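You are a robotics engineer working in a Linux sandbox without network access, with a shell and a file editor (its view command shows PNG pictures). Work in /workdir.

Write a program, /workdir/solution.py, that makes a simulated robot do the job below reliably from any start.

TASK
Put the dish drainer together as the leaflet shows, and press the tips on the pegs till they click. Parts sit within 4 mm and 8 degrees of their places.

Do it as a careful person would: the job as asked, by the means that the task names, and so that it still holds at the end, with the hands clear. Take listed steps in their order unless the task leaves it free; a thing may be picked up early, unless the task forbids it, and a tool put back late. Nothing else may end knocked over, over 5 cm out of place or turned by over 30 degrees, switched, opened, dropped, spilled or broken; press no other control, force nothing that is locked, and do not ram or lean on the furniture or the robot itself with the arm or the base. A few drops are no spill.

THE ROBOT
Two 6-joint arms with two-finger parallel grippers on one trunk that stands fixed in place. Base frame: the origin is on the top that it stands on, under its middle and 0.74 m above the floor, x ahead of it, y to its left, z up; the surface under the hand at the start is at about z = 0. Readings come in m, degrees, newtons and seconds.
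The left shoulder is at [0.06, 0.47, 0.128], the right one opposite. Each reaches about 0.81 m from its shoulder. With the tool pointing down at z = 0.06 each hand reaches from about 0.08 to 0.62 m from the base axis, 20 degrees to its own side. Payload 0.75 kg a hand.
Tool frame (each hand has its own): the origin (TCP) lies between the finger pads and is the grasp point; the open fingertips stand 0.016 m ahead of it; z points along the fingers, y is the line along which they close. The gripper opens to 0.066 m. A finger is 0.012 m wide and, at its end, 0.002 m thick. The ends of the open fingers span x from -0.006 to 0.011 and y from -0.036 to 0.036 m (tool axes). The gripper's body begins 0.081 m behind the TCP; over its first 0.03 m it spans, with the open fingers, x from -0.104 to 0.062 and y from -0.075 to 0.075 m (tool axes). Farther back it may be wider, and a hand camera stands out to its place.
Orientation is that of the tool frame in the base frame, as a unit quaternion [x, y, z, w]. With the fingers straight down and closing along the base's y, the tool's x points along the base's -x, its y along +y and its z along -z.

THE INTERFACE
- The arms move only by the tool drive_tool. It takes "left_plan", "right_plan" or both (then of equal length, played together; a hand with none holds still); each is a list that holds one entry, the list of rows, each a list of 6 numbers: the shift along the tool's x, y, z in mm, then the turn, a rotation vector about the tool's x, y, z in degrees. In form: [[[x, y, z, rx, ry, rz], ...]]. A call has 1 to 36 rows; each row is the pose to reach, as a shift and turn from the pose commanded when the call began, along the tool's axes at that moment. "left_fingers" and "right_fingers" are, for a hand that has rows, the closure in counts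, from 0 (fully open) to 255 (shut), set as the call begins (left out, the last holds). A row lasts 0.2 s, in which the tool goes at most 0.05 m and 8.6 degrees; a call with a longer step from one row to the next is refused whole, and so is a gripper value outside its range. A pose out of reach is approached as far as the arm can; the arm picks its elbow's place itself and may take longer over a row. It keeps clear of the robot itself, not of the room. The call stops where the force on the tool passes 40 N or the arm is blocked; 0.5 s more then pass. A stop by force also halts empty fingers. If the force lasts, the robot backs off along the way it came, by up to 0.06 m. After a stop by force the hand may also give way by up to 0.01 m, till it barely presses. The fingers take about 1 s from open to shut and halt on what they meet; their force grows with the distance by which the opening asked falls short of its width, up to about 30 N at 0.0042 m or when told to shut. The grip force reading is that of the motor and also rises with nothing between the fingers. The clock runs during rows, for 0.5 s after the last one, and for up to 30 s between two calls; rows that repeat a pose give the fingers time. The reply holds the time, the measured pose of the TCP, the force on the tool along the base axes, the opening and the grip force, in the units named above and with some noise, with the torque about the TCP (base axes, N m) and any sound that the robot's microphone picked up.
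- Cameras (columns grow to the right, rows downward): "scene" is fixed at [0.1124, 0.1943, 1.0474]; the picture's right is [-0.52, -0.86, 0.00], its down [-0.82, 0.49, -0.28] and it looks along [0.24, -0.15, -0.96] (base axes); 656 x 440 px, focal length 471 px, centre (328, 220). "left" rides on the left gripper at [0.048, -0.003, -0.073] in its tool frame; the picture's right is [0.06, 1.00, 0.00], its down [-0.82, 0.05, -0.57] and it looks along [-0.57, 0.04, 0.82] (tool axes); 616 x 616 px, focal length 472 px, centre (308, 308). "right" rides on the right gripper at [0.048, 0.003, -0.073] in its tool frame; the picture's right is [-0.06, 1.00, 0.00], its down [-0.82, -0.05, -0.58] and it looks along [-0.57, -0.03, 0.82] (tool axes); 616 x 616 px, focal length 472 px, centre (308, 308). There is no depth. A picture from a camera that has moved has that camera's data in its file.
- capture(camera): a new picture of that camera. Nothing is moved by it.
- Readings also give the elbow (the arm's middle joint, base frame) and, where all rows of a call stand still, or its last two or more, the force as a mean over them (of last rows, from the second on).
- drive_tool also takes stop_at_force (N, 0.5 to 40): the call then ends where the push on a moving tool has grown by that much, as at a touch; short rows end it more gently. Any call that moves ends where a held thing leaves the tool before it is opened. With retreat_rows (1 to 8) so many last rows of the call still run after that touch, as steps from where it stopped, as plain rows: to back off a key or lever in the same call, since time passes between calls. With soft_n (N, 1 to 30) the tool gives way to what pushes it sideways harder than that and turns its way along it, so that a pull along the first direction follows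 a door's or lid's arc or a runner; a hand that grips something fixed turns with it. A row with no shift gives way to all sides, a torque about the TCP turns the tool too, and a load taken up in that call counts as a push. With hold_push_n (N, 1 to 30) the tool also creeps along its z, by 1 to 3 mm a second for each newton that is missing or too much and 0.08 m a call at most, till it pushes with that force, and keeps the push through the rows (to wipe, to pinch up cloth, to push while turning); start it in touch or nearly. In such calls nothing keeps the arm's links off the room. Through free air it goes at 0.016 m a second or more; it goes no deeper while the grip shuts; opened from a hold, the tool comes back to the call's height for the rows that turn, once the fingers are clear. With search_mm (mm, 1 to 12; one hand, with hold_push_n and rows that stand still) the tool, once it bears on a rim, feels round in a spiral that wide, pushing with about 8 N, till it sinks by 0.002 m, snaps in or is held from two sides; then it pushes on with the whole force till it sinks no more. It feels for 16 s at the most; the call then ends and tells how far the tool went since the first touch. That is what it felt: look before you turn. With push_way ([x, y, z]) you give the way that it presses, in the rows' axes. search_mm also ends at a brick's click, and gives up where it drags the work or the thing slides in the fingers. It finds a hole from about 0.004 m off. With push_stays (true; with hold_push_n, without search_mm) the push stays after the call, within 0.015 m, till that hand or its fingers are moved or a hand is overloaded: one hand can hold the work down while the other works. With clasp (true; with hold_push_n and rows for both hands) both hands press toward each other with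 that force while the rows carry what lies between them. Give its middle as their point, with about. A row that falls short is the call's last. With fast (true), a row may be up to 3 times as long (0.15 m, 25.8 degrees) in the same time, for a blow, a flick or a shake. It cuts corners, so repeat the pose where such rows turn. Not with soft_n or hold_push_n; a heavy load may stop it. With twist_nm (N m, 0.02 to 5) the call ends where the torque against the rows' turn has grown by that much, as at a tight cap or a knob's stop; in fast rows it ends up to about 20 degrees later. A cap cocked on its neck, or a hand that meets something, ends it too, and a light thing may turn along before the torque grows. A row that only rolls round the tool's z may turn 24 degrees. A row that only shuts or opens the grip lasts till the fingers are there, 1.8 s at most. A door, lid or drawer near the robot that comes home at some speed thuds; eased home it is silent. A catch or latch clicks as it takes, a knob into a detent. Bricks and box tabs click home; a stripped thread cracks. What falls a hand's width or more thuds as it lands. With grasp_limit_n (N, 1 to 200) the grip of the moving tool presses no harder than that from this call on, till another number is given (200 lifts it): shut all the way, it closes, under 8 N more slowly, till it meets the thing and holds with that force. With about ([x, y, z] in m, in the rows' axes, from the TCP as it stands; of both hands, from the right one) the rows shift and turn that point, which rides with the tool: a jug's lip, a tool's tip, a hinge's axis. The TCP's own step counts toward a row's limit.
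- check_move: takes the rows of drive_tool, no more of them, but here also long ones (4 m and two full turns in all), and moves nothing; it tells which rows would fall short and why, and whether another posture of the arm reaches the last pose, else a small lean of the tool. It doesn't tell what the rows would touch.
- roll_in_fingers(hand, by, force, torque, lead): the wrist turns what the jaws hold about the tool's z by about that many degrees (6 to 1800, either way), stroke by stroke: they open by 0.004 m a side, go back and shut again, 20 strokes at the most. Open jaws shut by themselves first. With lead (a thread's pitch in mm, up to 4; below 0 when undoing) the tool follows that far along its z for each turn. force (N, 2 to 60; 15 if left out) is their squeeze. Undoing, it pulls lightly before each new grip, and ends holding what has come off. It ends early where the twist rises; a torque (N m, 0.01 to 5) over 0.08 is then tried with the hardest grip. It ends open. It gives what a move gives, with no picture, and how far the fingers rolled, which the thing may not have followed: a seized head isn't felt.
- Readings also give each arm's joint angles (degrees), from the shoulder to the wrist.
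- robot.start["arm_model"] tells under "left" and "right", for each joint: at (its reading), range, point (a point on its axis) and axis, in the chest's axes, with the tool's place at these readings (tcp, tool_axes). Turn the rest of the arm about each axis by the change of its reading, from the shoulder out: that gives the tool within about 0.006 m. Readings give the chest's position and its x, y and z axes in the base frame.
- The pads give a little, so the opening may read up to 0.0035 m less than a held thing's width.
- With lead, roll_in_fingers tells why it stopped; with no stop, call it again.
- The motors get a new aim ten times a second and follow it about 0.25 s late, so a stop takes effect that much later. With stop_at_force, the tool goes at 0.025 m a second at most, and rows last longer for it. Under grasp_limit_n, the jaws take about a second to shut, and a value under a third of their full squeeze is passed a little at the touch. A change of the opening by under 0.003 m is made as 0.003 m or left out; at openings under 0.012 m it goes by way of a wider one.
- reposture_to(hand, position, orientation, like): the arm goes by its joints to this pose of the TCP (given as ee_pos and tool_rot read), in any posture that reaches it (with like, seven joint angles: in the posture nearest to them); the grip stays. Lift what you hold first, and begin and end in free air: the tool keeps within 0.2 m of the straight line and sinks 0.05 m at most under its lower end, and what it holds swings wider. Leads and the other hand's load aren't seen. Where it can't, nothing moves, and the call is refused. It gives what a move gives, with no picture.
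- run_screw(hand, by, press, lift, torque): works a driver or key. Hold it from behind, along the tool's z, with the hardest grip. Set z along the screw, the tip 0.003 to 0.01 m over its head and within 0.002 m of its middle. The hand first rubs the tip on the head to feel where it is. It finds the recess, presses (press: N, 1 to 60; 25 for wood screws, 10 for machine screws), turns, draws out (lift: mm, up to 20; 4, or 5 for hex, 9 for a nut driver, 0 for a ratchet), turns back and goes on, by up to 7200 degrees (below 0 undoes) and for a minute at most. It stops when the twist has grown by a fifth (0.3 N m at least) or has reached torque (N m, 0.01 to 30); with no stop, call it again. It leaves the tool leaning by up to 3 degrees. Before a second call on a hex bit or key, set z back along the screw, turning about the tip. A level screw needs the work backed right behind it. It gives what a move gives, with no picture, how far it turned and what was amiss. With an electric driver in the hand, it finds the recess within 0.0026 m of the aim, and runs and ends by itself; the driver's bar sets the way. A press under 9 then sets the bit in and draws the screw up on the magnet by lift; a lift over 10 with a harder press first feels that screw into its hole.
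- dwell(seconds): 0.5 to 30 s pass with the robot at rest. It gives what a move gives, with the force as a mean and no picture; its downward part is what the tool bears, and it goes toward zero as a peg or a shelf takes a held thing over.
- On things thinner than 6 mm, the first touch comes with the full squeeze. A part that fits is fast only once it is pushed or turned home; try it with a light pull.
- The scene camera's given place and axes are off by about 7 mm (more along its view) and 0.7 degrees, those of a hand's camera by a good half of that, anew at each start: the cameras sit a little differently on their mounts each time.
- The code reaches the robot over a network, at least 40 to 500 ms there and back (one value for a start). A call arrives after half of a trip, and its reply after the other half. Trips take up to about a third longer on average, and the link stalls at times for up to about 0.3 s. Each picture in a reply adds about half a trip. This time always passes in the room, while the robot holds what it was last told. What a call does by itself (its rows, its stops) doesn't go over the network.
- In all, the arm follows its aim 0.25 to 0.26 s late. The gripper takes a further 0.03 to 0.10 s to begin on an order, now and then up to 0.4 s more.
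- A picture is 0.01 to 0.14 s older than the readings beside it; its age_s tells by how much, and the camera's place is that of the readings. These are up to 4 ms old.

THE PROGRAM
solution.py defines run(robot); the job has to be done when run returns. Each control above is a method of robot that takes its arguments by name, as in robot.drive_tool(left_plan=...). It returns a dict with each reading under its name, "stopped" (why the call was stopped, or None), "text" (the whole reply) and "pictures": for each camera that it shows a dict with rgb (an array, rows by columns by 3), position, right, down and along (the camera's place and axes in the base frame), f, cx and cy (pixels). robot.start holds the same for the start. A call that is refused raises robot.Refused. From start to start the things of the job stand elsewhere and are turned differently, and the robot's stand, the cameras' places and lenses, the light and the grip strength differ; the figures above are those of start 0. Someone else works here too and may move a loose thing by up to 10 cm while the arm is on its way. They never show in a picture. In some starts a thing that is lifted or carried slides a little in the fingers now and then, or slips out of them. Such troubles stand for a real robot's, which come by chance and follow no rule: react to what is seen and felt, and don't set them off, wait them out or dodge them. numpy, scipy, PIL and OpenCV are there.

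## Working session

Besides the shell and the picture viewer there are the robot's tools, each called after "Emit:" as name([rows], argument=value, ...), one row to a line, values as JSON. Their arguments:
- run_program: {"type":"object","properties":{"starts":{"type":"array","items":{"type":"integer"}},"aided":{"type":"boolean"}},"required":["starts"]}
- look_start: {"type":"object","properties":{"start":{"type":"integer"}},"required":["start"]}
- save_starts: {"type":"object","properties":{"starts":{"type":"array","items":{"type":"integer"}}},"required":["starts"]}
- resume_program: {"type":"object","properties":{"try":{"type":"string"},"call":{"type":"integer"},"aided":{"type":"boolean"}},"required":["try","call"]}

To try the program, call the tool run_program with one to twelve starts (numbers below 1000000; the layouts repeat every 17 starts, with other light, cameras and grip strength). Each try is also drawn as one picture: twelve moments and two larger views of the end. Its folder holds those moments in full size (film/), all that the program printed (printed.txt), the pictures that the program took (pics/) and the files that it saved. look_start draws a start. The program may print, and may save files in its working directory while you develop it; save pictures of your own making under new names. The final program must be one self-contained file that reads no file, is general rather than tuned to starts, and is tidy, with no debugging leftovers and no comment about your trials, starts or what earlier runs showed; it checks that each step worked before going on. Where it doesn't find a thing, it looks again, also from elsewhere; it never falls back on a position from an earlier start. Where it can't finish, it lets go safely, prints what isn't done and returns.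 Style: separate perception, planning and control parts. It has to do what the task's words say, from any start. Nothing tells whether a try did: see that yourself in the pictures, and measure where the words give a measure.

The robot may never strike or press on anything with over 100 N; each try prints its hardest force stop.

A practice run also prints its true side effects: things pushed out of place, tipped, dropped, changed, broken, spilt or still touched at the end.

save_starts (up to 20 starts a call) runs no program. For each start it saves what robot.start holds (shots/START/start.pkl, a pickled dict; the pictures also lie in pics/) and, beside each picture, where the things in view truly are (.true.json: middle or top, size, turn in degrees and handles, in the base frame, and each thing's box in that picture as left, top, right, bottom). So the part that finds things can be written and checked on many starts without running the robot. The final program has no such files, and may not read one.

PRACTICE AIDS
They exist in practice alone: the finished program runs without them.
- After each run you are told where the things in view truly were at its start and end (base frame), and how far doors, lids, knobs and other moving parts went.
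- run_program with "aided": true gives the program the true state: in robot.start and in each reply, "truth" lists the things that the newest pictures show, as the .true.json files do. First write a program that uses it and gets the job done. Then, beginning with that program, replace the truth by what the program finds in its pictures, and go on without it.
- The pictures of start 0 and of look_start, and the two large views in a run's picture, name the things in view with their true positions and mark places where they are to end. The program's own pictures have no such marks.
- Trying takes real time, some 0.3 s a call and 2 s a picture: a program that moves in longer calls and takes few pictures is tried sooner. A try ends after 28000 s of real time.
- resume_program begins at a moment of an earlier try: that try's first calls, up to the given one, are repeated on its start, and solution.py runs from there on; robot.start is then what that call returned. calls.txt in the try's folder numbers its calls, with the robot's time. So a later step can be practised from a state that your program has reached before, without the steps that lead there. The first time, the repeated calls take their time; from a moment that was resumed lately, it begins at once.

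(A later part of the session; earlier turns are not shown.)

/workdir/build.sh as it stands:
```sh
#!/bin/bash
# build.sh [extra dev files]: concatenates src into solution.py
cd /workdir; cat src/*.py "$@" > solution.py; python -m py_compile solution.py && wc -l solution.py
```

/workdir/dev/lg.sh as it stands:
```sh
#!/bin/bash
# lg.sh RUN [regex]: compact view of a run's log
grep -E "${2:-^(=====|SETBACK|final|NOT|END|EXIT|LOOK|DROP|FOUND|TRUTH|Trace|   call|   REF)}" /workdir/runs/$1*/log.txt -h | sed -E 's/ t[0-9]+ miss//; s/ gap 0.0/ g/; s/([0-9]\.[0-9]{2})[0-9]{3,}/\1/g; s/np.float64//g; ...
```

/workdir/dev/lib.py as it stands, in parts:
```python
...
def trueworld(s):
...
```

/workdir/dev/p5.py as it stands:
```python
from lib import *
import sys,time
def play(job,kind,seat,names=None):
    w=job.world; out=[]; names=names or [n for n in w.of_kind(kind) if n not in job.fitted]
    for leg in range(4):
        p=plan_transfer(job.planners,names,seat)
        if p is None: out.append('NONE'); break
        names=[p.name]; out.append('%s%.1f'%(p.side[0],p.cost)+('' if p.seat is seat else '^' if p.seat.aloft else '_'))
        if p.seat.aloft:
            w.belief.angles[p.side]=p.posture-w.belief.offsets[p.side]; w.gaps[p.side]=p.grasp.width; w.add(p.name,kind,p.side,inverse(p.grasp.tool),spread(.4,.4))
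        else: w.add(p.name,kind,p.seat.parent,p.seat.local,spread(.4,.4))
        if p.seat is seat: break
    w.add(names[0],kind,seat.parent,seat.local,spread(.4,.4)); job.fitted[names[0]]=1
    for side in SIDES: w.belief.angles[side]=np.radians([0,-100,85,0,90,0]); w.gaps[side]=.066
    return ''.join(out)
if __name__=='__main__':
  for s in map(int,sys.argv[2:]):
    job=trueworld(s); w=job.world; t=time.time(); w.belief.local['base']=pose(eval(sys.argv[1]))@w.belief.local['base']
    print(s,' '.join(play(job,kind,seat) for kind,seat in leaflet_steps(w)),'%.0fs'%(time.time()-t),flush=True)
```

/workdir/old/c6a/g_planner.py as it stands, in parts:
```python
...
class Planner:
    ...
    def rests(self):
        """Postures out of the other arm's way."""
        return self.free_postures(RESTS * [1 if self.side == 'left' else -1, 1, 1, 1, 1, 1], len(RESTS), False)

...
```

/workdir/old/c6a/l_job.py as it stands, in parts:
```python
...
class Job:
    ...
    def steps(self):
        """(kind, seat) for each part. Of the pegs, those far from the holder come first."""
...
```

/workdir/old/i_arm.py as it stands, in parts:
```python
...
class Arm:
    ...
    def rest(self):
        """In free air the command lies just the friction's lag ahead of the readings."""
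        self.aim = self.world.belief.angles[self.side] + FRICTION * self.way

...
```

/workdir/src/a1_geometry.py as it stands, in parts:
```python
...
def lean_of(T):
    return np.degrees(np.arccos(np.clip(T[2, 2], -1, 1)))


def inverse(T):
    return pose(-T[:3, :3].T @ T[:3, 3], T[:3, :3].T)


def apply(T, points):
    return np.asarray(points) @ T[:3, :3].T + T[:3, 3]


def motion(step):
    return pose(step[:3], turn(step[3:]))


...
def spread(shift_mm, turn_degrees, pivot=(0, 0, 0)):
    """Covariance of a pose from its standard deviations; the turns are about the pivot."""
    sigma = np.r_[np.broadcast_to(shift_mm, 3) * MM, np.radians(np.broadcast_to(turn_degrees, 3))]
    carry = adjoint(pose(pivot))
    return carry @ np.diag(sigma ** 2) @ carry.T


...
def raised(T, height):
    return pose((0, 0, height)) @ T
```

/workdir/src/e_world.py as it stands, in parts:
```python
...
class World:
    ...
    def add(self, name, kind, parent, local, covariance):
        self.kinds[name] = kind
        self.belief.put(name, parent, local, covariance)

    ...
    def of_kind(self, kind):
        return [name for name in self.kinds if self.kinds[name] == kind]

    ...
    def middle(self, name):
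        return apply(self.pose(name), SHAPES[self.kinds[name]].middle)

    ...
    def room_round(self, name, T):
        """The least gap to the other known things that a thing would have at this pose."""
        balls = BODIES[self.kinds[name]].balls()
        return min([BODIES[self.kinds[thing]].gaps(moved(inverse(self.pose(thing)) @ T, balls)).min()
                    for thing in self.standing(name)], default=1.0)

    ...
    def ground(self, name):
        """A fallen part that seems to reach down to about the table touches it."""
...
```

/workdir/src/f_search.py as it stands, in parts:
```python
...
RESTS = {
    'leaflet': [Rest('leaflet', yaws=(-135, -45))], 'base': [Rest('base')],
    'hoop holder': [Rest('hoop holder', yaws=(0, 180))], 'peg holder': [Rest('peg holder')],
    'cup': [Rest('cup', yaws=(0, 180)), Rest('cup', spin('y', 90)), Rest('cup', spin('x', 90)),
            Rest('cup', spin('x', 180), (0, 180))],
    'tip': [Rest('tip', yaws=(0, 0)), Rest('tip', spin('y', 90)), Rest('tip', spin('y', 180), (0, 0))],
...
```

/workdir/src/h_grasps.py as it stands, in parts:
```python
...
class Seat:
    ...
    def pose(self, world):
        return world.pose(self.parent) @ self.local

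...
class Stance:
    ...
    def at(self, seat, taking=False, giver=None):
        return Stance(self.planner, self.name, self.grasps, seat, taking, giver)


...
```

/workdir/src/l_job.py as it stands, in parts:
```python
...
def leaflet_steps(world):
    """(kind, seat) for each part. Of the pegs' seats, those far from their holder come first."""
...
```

```bash
cd /workdir; for s in 1700 1701; do echo "## $s"; dev/lg.sh 035_start$s '^(=====|SETBACK|NOT|END|FOUND|DROP|TRUTH|  closed|  at )' 130 | uniq | awk '/^SETBACK.*no hand/{if(p)next;p=1} !/^SETBACK.*no hand/{p=0} {print}' | grep -vE '^ (at|closed)' ; done | cut -c1-150
```

```text
## 1700
FOUND []
===== hoop 1 left to base pitch 12 cost 0.1
===== hoop 3 left to base pitch 18 cost 0.3
DROP hoop 3 call 104 [420. 85. 266.]
SETBACK 106 the hoop 3 has left the fingers
FOUND [('hoop 3', array([417., 77., 33.]), 75)]
TRUTH [('tall plate hoop', [0.413, 0.08, 0.031], 179.0)]
===== hoop 3 left to aloft pitch 90 cost 2.9
===== hoop 3 right to base pitch 35 cost 4.0
===== hoop 2 left to base pitch 12 cost 0.2
DROP hoop 2 call 204 [403. 54. 149.]
SETBACK 206 the hoop 2 has left the fingers
FOUND [('hoop 2', array([405., 29., 18.]), 89)]
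TRUTH [('low plate hoop', [0.401, 0.033, 0.017], 154.0)]
SETBACK 234 no hand can bring the low hoop to its place
NOT DONE low hoop no hand can bring the low hoop to its place
===== hoop 4 left to base pitch 0 cost 0.0
===== cup right to base pitch 0 cost 0.0
DROP cup call 289 [321. -207. 177.]
SETBACK 291 the cup has left the fingers
FOUND [('cup', array([68., -530., 24.]), 92)]
TRUTH []
SETBACK 332 no hand can bring the cup to its place
FOUND [('cup', array([351., -297., 37.]), 91)]
TRUTH [('cutlery cup', [0.353, -0.293, 0.036], -175.0)]
===== cup right to base pitch 30 cost 4.3
===== divider right to cup pitch 0 cost 0.1
DROP divider call 412 [455. -353. 319.]
SETBACK 415 the divider has left the fingers
FOUND [('divider', array([523., -335., 55.]), 9)]
TRUTH []
===== divider right to cup pitch 10 cost 0.1
SETBACK 453 the divider isn't where it was
===== divider right to cup pitch 10 cost 0.3
SETBACK 468 the divider isn't where it was
===== divider right to cup pitch 10 cost 0.3
SETBACK 480 the divider isn't where it was
===== divider right to cup pitch 10 cost 0.1
SETBACK 492 the divider isn't where it was
===== divider right to cup pitch 10 cost 0.3
SETBACK 504 the divider isn't where it was
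NOT DONE divider the divider isn't where it was
===== peg 3 right to base pitch 10 cost 0.1
DROP peg 3 call 512 [413. -270. 84.]
SETBACK 514 the peg 3 has left the fingers
FOUND [('peg 3', array([413., -270., 78.]), 1)]
TRUTH [('glass peg', [0.412, -0.268, 0.077], -86.0)]
===== peg 3 right to base pitch 10 cost 0.1
===== peg 2 right to base pitch 20 cost 0.3
DROP peg 2 call 558 [407. -228. 84.]
SETBACK 560 the peg 2 has left the fingers
FOUND [('peg 2', array([408., -228., 78.]), 1)]
TRUTH [('glass peg', [0.406, -0.225, 0.077], -87.0)]
===== peg 2 right to base pitch 20 cost 0.3
===== peg 1 right to base pitch 10 cost 0.1
===== tip 2 right to peg 1 pitch 10 cost 3.0
DROP tip 2 call 631 [329. -38. 263.]
SETBACK 633 the tip 2 has left the fingers
FOUND [('tip 2', array([320., -65., 25.]), 90)]
TRUTH [('peg tip', [0.318, -0.06, 0.024], 138.0)]
SETBACK 650 no hand can bring the tip to its place
NOT DONE tip no hand can bring the tip to its place
===== tip 1 right to peg 2 pitch 20 cost 3.5
DROP tip 1 call 677 [301. 62. 218.]
SETBACK 679 the tip 1 has left the fingers
FOUND [('tip 1', array([335., 64., 30.]), 178)]
TRUTH [('peg tip', [0.331, 0.066, 0.025], -71.0)]
SETBACK 698 no hand can bring the tip to its place
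NOT DONE tip no hand can bring the tip to its place
===== tip 3 right to peg 3 pitch 10 cost 3.1
DROP tip 3 call 723 [530. -340. 16.]
SETBACK 725 the tip 3 has left the fingers
FOUND [('tip 3', array([531., -340., 11.]), 0)]
TRUTH [('peg tip', [0.531, -0.335, 0.011], 127.0)]
===== tip 3 right to peg 3 pitch 10 cost 3.4
END real 1240 sim 1659 calls 788 pics 255
## 1701
FOUND []
===== hoop 3 left to base pitch 12 cost 0.1
===== hoop 1 left to base pitch 0 cost 0.0
===== hoop 4 left to base pitch 25 cost 0.8
DROP hoop 4 call 158 [268. 173. 193.]
SETBACK 160 the hoop 4 has left the fingers
FOUND [('hoop 4', array([460., 25., 4.]), 93)]
TRUTH [('low plate hoop', [0.457, 0.029, 0.003], 105.0)]
SETBACK 189 no hand can bring the low hoop to its place
NOT DONE low hoop no hand can bring the low hoop to its place
===== hoop 2 left to base pitch 0 cost 0.0
===== cup right to base pitch 10 cost 0.1
DROP cup call 250 [257. -348. 50.]
===== divider right to cup pitch 40 cost 2.0
===== peg 3 right to base pitch 30 cost 0.6
===== peg 2 right to base pitch 30 cost 0.6
===== peg 1 right to base pitch 10 cost 0.1
===== tip 3 right to peg 1 pitch 0 cost 2.7
===== tip 2 right to peg 2 pitch 30 cost 4.0
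===== tip 1 right to peg 3 pitch 30 cost 4.1
END real 851 sim 1063 calls 497 pics 149
```

```bash
cd /workdir; sed -n '150,343p' src/b_shapes.py
```

```text
def holder_socket(foot, top, mouth, z, centre):
    return lathe([(foot + 0.2, HOLDER_Z), (foot, HOLDER_Z), (top, z), (mouth, z), (mouth - 1, z - 1.6), (mouth - 1, HOLDER_Z)],
                 centre)


def hoop_holder_shape():
    return Shape(board(170, 120), *[holder_socket(8.2, 7.4, 4.8, HOLDER_SOCKET_Z, (x, s * HOOP_HALF_SPAN))
                                    for x in HOLDER_HOOPS for s in (1, -1)])


def peg_holder_shape():
    cheek = [(-0.2, HOLDER_Z), (0, HOLDER_Z), (0, HOLDER_SOCKET_Z), (None, HOLDER_SOCKET_Z)]
    return Shape(board(190, 80), *[holder_socket(10.3, 9.4, 6.8, 38.4, (x, 0)) for x in HOLDER_PEGS],
                 *[walls(cheek, 50.4, 5.6, 0, (HOLDER_DIVIDER, s * 5.8)) for s in (1, -1)])


def hoop_path(height, radius=3.0, bend=18.7):
    """The wire's middle line as (y, z) with its direction."""
    path = [((HOOP_HALF_SPAN, 0.0), (0, 1))]
    for middle, first in ((HOOP_HALF_SPAN - bend, 0), (bend - HOOP_HALF_SPAN, 90)):
        for a in np.radians(first + np.linspace(0, 90, 8)):
            path.append(((middle + bend * np.cos(a), height - radius - bend + bend * np.sin(a)),
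                         (-np.sin(a), np.cos(a))))
    return path + [((-HOOP_HALF_SPAN, 0.0), (0, -1))]


def hoop_shape(height):
    path = hoop_path(height)
    a = np.linspace(0, 2 * np.pi, 16, endpoint=False)[:, None]
    radii = [0] + [3.02] * len(path) + [0]
    return Shape(Loft([np.array([0, y, z]) + r * (np.cos(a) * [1, 0, 0] + np.sin(a) * [0, dz, -dy])
                       for ((y, z), (dy, dz)), r in zip(path[:1] + path + path[-1:], radii)]))


def peg_shape():
    return Shape(lathe([(0, 0), (5.1, 0), (5.1, 21), (8.1, 21), (7, 108), (4, 108), (4, 117), (3, 118), (0, 118)]))


@lru_cache
def tip_shape(width=TIP_WIDTH):
    """The rubber tip; a grip squashes it along its y to a lesser width."""
    profile = [(0, 10), (4.3, 10), (4.3, 0), (7.5, 0), (9.8, 1.7), (9.8, 17.5), (8, TIP_HEIGHT), (0, TIP_HEIGHT)]
    return Shape(Loft([circle(radius, z) * [1, width / TIP_WIDTH, 1] for radius, z in profile], 'teal', 1.5))


def cup_shape():
    ribs = [walls([(0, 3), (0, 85.5), (None, 85.5)], 4, 3, 0, (sx * 21, sy * 4), pitch=4) for sx in (1, -1) for sy in (1, -1)]
    return Shape(walls([(None, 0), (0, 0), (0, 89), (3, 89), (3, 3), (None, 3)], 52, 80, 10), *ribs)


def divider_shape():
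    face = np.vstack([rounded(44.8, 112, 12, 0)[:14], rounded(44.8, 112, 4, 0)[14:]])
    return Shape(Loft([np.c_[k * face[:, 0], np.full(len(face), y), k * face[:, 1] + 56]
                       for k, y in ((0, 2), (1, 2), (1, -2), (0, -2))], 'teal'))


LEAFLET_FACE = pose((0, -95 * MM, 7 * MM)) @ spin('x', 60)


def leaflet_shape():
    def plate(length, width, centre, low, high):
        steps = [(None, low), (0, low), (0, high), (None, high)]
        rings = [rounded(*((0, 0) if inset is None else (length, width)), 0, z, centre, 1) for inset, z in steps]
        return Loft([apply(LEAFLET_FACE, ring * MM) / MM for ring in rings], pitch=8)
    return Shape(plate(420, 297, (0, 148.5), -4, 0),
                 *[plate(133, 86, (134.2 * i, 50.8 + 87.3 * j), 0, 0.2) for i in (-1, 0, 1) for j in range(3)])


SHAPES = {'leaflet': leaflet_shape(), 'base': base_shape(), 'hoop holder': hoop_holder_shape(), 'peg holder': peg_holder_shape(),
          'tall hoop': hoop_shape(108.3), 'low hoop': hoop_shape(71.2), 'peg': peg_shape(), 'tip': tip_shape(),
          'cup': cup_shape(), 'divider': divider_shape()}



# ======================================================================================
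# Bodies: the same things and the robot as prisms and balls, for distances.
# ======================================================================================

class Prism:
    """A box between two corners (mm) whose upright edges may be rounded."""

    def __init__(self, low, high, radius=0.0, frame=np.eye(4)):
        low, high = np.array(low) * MM, np.array(high) * MM
        self.frame, self.half, self.radius = frame @ pose((low + high) / 2), (high - low) / 2, radius * MM
        self.corners = apply(self.frame, self.half * (2 * np.indices((2, 2, 2)).reshape(3, -1).T - 1))

    def distance(self, points):
        d = np.abs((points - self.frame[:3, 3]) @ self.frame[:3, :3]) - self.half + [self.radius, self.radius, 0]

        def joined(a, b):
            return np.hypot(np.maximum(a, 0), np.maximum(b, 0)) + np.minimum(np.maximum(a, b), 0)
        return joined(joined(d[:, 0], d[:, 1]) - self.radius, d[:, 2])

    def balls(self, least=0.003):
        """Balls (x, y, z, radius) that about fill the box."""
        r = max(self.half.min(), least)
        ticks = [np.linspace(r - h, h - r, int(np.ceil(1.4 * (h - r) / r)) + 1) if h > r else [0.0] for h in self.half]
        centres = apply(self.frame, np.stack(np.meshgrid(*ticks), -1).reshape(-1, 3))
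        return np.c_[centres, np.full(len(centres), r * (1.0 if self.radius else 1.2))]

    def loft(self):
        (x, y, z), ends = self.half / MM, ((0, -1), (2, -1), (2, 1), (0, 1))
        return Loft([apply(self.frame, rounded(k * x, k * y, 0, s * z, n=1) * MM) / MM for k, s in ends], pitch=50)


class Body:
    def __init__(self, *prisms):
        self.prisms = prisms
        corners = np.vstack([prism.corners for prism in prisms])
        self.low, self.high = corners.min(0), corners.max(0)

    def gaps(self, balls, far=0.06):
        """The gap of each ball, given in the body's frame, up to far."""
        gaps = np.full(balls.shape[:-1], far)
        near = (np.maximum(self.low - balls[..., :3], balls[..., :3] - self.high) < balls[..., 3:] + far).all(-1)
        if near.any():
            close = balls[near]
            gaps[near] = np.minimum(np.min([p.distance(close[:, :3]) for p in self.prisms], 0) - close[:, 3], far)
        return gaps

    def balls(self, least=0.003):
        return np.vstack([prism.balls(least) for prism in self.prisms])


def moved(T, balls):
    """Balls carried by one pose or by each of many."""
    centres = balls[..., :3] @ np.swapaxes(T[..., :3, :3], -1, -2) + T[..., None, :3, 3]
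    return np.concatenate([centres, np.broadcast_to(balls[..., 3:], centres.shape[:-1] + (1,))], -1)


def block(length, width, low, high, centre=(0, 0), radius=0.0):
    x, y = centre
    return Prism((x - length / 2, y - width / 2, low), (x + length / 2, y + width / 2, high), radius)


def post(radius, low, high, centre=(0, 0)):
    return block(2 * radius, 2 * radius, low, high, centre, radius)


def fence(length, width, wall, low, high, centre=(0, 0)):
    x, y = centre
    return [block(wall, width, low, high, (x + s * (length - wall) / 2, y)) for s in (1, -1)] + \
           [block(length, wall, low, high, (x, y + s * (width - wall) / 2)) for s in (1, -1)]


def hoop_body(height):
    return Body(block(6, 62, height - 6, height), *[post(3, 0, height - 12, (0, s * HOOP_HALF_SPAN)) for s in (1, -1)],
                *[block(6, 9, height - 13, height - 4, (0, s * 35)) for s in (1, -1)])


BODIES = {
    'leaflet': Body(Prism((-215, -5, -20), (215, 302, 5), frame=LEAFLET_FACE), block(420, 130, 0, 110, (0, 35))),
    'base': Body(block(310, 200, 0, FLOOR_Z, radius=20), *fence(310, 200, 5, 0, 22),
                 *fence(61, 89, 4, FLOOR_Z, FRAME_Z, CUP_FRAME), *[post(9.6, 0, SOCKET_Z, at) for at in PEG_SOCKETS],
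                 *[post(7.7, 0, SOCKET_Z, (x, s * HOOP_HALF_SPAN)) for x in HOOP_SOCKETS for s in (1, -1)]),
    'hoop holder': Body(block(170, 120, 0, HOLDER_Z), *[post(8.3, 0, HOLDER_SOCKET_Z, (x, s * HOOP_HALF_SPAN))
                                                        for x in HOLDER_HOOPS for s in (1, -1)]),
    'peg holder': Body(block(190, 80, 0, HOLDER_Z), block(52, 17, 0, HOLDER_SOCKET_Z, (HOLDER_DIVIDER, 0)),
                       *[post(10.3, 0, HOLDER_SOCKET_Z, (x, 0)) for x in HOLDER_PEGS]),
    'tall hoop': hoop_body(108), 'low hoop': hoop_body(71),
    'peg': Body(post(8, 0, 118)), 'tip': Body(post(10, 0, 22)), 'divider': Body(block(44.5, 4, 0, 112)),
    'cup': Body(*fence(52, 80, 3, 0, 89), block(52, 80, 0, 3)),
}

# The robot: upper arm and forearm in their links' frames, the hand without its fingers in the tool's.
UPPER_ARM = Body(Prism((-300, -42, -32), (30, 42, 72)))
FOREARM = Body(Prism((-320, -38, -32), (20, 38, 32)))
PALM = Body(Prism((-21, -76, -99), (21, 76, -74)), Prism((-38, -36, -180), (24, 36, -98)),
            Prism((38, -9, -96), (58, 9, -76)), Prism((-107, -30, -135), (-58, 30, -96)))
SHOULDER_STAND = Body(post(62, -128, 25), block(260, 200, -128, -106, (-40, 0), 40))
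TRUNK = Body(post(55, 0, 90), Prism((-30, -45, 0), (30, 45, 750), 30, pose((0, 0, 0.06)) @ spin('y', -17)))

# Room that the arms keep out of: for good, and until it is known what stands there.
BEYOND_TABLE = Body(Prism((-1000, -1300, 0), (1000, -690, 220)), Prism((-1000, 600, 0), (1000, 1300, 1200)),
                    Prism((715, -1300, 0), (1300, 1300, 1200)))
UNSEEN_PARTS = Body(Prism((90, -620, 0), (800, 620, 135)))
UNSEEN_LEAFLET = Body(Prism((470, -300, 0), (800, 370, 270)))

# A finger as sections along the tool's z: z, x from, x to, y from and y to, counted from its tip's face.
FINGER = np.array([[15.5, -1, 9.3, 0, 1.6], [-38, -16, 22, 4, 21], [-44, -18, 29, 4.5, 27], [-74, -21, 24, 7, 29]])
PAD_X, FINGERTIP_Z, FULL_GAP = 4.0 * MM, 15.5 * MM, 66 * MM


def finger_rings(gap, side, sections=FINGER):
    return np.array([[(x, side * (gap / 2 / MM + y), z) for x, y in ((x0, y0), (x0, y1), (x1, y1), (x1, y0))[::side]]
                     for z, x0, x1, y0, y1 in sections])


def finger_balls(gap):
    levels = np.array([15.5, 11, 6, 0, -7, -15, -24, -34, -44, -54, -64])
    sections = np.array([np.interp(-levels, -FINGER[:, 0], column) for column in FINGER.T]).T
    rings = np.vstack([finger_rings(gap, side, sections) for side in (1, -1)])
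    points = np.concatenate([rings, (rings + rings[:, ::-1])[:, :2] / 2], 1).reshape(-1, 3) * MM
    return np.c_[points, 0.5 * MM + 0.02 * (FINGERTIP_Z - points[:, 2])]
```

```bash
cd /workdir; for s in 1703 1707; do echo "## $s"; dev/lg.sh 035_start$s '^(=====|SETBACK|NOT|END|FOUND|DROP|TRUTH)' 130 | uniq | awk '/^SETBACK.*no hand/{if(p)next;p=1} !/^SETBACK.*no hand/{p=0} {print}' | grep -v "left the fingers" | sed 's/array//; s/plate //; s/===== /= /'; done | cut -c1-110
```

```text
## 1703
FOUND []
= hoop 3 left to base pitch 0 cost 0.0
DROP hoop 3 call 77 [355. 343. 172.]
FOUND [('hoop 3', ([411., 410., 13.]), 97)]
TRUTH [('tall hoop', [0.405, 0.415, 0.013], 83.0)]
= hoop 3 left to aloft pitch 90 cost 3.0
= hoop 3 right to base pitch 28 cost 3.8
= hoop 1 left to base pitch 0 cost 0.0
DROP hoop 1 call 168 [300. 75. 145.]
FOUND [('hoop 1', ([302., 77., 69.]), 2)]
TRUTH [('tall hoop', [0.301, 0.081, 0.068], -90.0)]
= hoop 4 left to base pitch 12 cost 0.2
DROP hoop 4 call 196 [358. 384. 82.]
FOUND [('hoop 4', ([357., 383., 52.]), 0)]
TRUTH [('low hoop', [0.352, 0.388, 0.054], -108.0)]
= hoop 4 left to base pitch 12 cost 0.3
= hoop 2 left to base pitch 0 cost 0.0
= cup right to base pitch 10 cost 0.1
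SETBACK 264 the cup isn't where it was
FOUND [('cup', ([276., -365., 45.]), 0)]
= cup right to base pitch 0 cost 0.1
DROP cup call 287 [340. -219. 120.]
FOUND [('cup', ([328., -213., 55.]), 19)]
TRUTH [('cutlery cup', [0.331, -0.21, 0.055], 68.0)]
= cup right to base pitch 20 cost 0.2
SETBACK 315 the right arm stopped: stopped in row 6 (right hand): the held thing left the tool; the commanded 
FOUND [('cup', ([315., -216., 45.]), 0)]
TRUTH [('cutlery cup', [0.317, -0.212, 0.045], 58.0)]
= cup right to base pitch 10 cost 0.2
= divider right to cup pitch 0 cost 0.1
DROP divider call 378 [458. -334. 120.]
FOUND [('divider', ([512., -430., 2.]), 90)]
TRUTH [('cup divider', [0.516, -0.423, 0.002], -138.0)]
= divider right to aloft pitch 90 cost 5.1
= divider left to cup pitch 50 cost 3.4
= peg 2 right to base pitch 0 cost 0.0
= peg 3 right to base pitch 0 cost 0.0
DROP peg 3 call 499 [247. -121. 161.]
FOUND [('peg 3', ([245., -125., 74.]), 1)]
TRUTH [('glass peg', [0.246, -0.123, 0.073], -35.0)]
= peg 1 right to base pitch 10 cost 0.1
= tip 2 right to peg 1 pitch 0 cost 2.7
= tip 3 right to peg 2 pitch 0 cost 2.6
DROP tip 3 call 580 [367. -236. 17.]
FOUND [('tip 3', ([367., -236., 11.]), 0)]
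TRUTH [('peg tip', [0.369, -0.232, 0.011], -176.0)]
= tip 3 right to peg 2 pitch 0 cost 2.8
= tip 1 right to peg 3 pitch 0 cost 2.6
DROP tip 1 call 644 [394. -432. 60.]
FOUND [('tip 1', ([435., -496., 11.]), 0)]
TRUTH [('peg tip', [0.442, -0.491, 0.011], -76.0)]
= tip 1 right to peg 3 pitch 0 cost 2.7
END real 975 sim 1235 calls 700 pics 212
## 1707
FOUND []
= hoop 3 left to base pitch 0 cost 0.0
DROP hoop 3 call 82 [281. 369. 219.]
FOUND [('hoop 3', ([276., 373., 67.]), 6)]
TRUTH []
= hoop 3 left to base pitch 12 cost 0.1
SETBACK 102 the hoop 3 isn't where it was
= hoop 3 left to base pitch 12 cost 0.2
SETBACK 118 the hoop 3 isn't where it was
= hoop 3 left to base pitch 18 cost 0.2
SETBACK 133 the hoop 3 isn't where it was
FOUND [('hoop 3', ([125., 475., 18.]), 107)]
TRUTH []
SETBACK 193 no hand can bring the tall hoop to its place
NOT DONE tall hoop no hand can bring the tall hoop to its place
= hoop 1 left to base pitch 0 cost 0.0
= hoop 4 left to base pitch 12 cost 0.2
SETBACK 273 the hoop 4 keeps sliding in the fingers
= hoop 4 left to base pitch 15 cost 0.5
SETBACK 294 the hoop 4 has gone down beside its seat
= hoop 4 left to base pitch 11 cost 0.2
SETBACK 313 the hoop 4 has gone down beside its seat
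= hoop 4 left to base pitch 15 cost 0.3
SETBACK 337 the hoop 4 isn't where it was
= hoop 4 left to base pitch 16 cost 0.7
SETBACK 378 the hoop 4 isn't where it was
= hoop 4 left to base pitch 25 cost 1.5
SETBACK 439 the hoop 4 has gone down beside its seat
NOT DONE low hoop the hoop 4 has gone down beside its seat
FOUND [('hoop 4', ([320., 105., 52.]), 13)]
TRUTH [('tall hoop', [0.32, 0.124, 0.068], -91.0)]
= hoop 2 left to base pitch 0 cost 0.0
DROP hoop 2 call 464 [314. 66. 197.]
FOUND [('hoop 2', ([354., 39., 23.]), 91)]
TRUTH [('low hoop', [0.365, 0.04, 0.028], -55.0)]
= hoop 2 left to aloft pitch 90 cost 2.4
= hoop 2 right to aloft pitch 90 cost 12.7
SETBACK 536 the hoop 2 isn't where it was
= hoop 2 left to aloft pitch 84 cost 2.2
= hoop 2 right to aloft pitch 90 cost 11.2
SETBACK 561 the hoop 2 isn't where it was
= hoop 2 left to aloft pitch 89 cost 2.1
SETBACK 580 the hoop 2 can't be seated as it lies in the fingers
NOT DONE low hoop the hoop 2 can't be seated as it lies in the fingers
FOUND [('hoop 2', ([327., -95., 27.]), 81)]
TRUTH [('low hoop', [0.328, -0.097, 0.026], -54.0)]
= cup right to base pitch 0 cost 0.1
DROP cup call 606 [180. -331. 110.]
FOUND [('cup', ([181., -328., 45.]), 0)]
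TRUTH [('cutlery cup', [0.182, -0.33, 0.045], 86.0)]
= cup right to base pitch 0 cost 0.2
SETBACK 705 the cup doesn't go into its seat
= cup right to base pitch 0 cost 0.8
SETBACK 776 the cup doesn't go into its seat
= cup right to base pitch 2 cost 0.8
SETBACK 853 the cup doesn't go into its seat
= cup right to base pitch 1 cost 1.4
SETBACK 868 the cup can't be brought over its seat
= cup right to base pitch 3 cost 1.3
SETBACK 885 the cup can't be brought over its seat
NOT DONE cup the cup can't be brought over its seat
FOUND [('cup', ([347., -65., 72.]), 18)]
TRUTH [('cutlery cup', [0.35, -0.068, 0.07], -106.0)]
= divider right to cup pitch 10 cost 0.2
DROP divider call 965 [361. -103. 265.]
FOUND [('divider', ([323., -170., 2.]), 90)]
TRUTH [('cup divider', [0.324, -0.172, 0.002], 73.0)]
SETBACK 996 no hand can bring the divider to its place
NOT DONE divider no hand can bring the divider to its place
= peg 1 right to base pitch 0 cost 0.0
DROP peg 1 call 1024 [425. -195. 161.]
FOUND [('peg 1', ([427., -195., 77.]), 0)]
TRUTH [('glass peg', [0.427, -0.198, 0.077], -58.0)]
= peg 1 right to base pitch 0 cost 0.1
= peg 3 right to base pitch 10 cost 0.2
= peg 2 right to base pitch 0 cost 0.0
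= tip 3 right to peg 1 pitch 0 cost 2.9
DROP tip 3 call 1123 [264. 0. 220.]
FOUND [('tip 3', ([260., -103., 24.]), 90)]
TRUTH [('peg tip', [0.261, -0.103, 0.024], 172.0)]
= tip 3 right to table pitch 120 cost 6.5
= tip 3 right to peg 1 pitch 50 cost 4.4
= tip 2 right to peg 2 pitch 0 cost 2.6
DROP tip 2 call 1217 [311. -239. 18.]
FOUND [('tip 2', ([311., -240., 11.]), 0)]
TRUTH [('peg tip', [0.311, -0.241, 0.011], 133.0)]
= tip 2 right to peg 2 pitch 0 cost 2.7
= tip 1 right to peg 3 pitch 10 cost 3.3
END real 2660 sim 3110 calls 1306 pics 395
```

```bash
cd /workdir/dev; cat > p9.py <<'E'
# p9.py kind n : plans for parts lying at random
from p5 import *
def scene(s,kind,rng):
    job=trueworld(s); w=job.world; steps=leaflet_steps(w)
    k=rng.choice([i for i,(kk,_) in enumerate(steps) if kk==kind])
    for kk,seat in steps[:k]:
        n=[n for n in w.of_kind(kk) if n not in job.fitted][0]; w.add(n,kk,seat.parent,seat.local,spread(.4,.4)); job.fitted[n]=1
    name=[n for n in w.of_kind(kind) if n not in job.fitted][0]; seat=steps[k][1]
    a,b=w.pose(name)[:3,3],seat.pose(w)[:3,3]
    while True:
        p=a+(b-a)*rng.uniform(0,1)+rng.normal(0,.05,3); rests=RESTS[kind]; rest=rests[rng.integers(len(rests))] if kind!='tip' else rests[rng.choice(3,p=[.15,.7,.15])]
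        on=(np.abs(apply(inverse(w.pose('base')),p)[:2])<[.155,.1]).all()
        T=rest.at([(p[0],p[1],rest.middle[2]+(.014 if on else 0))],rng.uniform(0,6.28,1))[0]
        if on and kind not in('tip',) and w.room_round(name,T)<-.003: T=raised(T,.02); on=2
        if w.room_round(name,T)>-.003 and p[0]>.08: break
    w.add(name,kind,None,T@motion(np.r_[0,0,0,rng.normal(0,.015,3)]),spread(.4,.4)); w.ground(name); w.haunts[name]=[]
    return job,name,seat,int(on)
if __name__=='__main__':
  for kind in sys.argv[2:]:
    res=[]; t=time.time()
    for i in range(int(sys.argv[1])):
        rng=np.random.default_rng(i); job,name,seat,on=scene(i%17,kind,rng); lean=lean_of(job.world.pose(name))
        out=play(job,kind,seat,[name]); res.append((on,'NONE' not in out and out[-1] not in '^_',i,out,lean))
    print(kind,'%.0fs'%(time.time()-t),{on:'%d/%d'%(sum(r[1] for r in res if r[0]==on),sum(r[0]==on for r in res)) for on in (0,1,2)},'fails',' '.join('%d%s:%s'%(r[2],'tbs'[r[0]],r[3].replace('NONE','')) for r in res if not r[1]),flush=True)
E
nohup python p9.py 34 "tall hoop" "low hoop" cup divider peg tip > /tmp/p9a.txt 2>&1 &
cd /workdir; ./build.sh dev/harness.py
```

```text
2699 solution.py
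```

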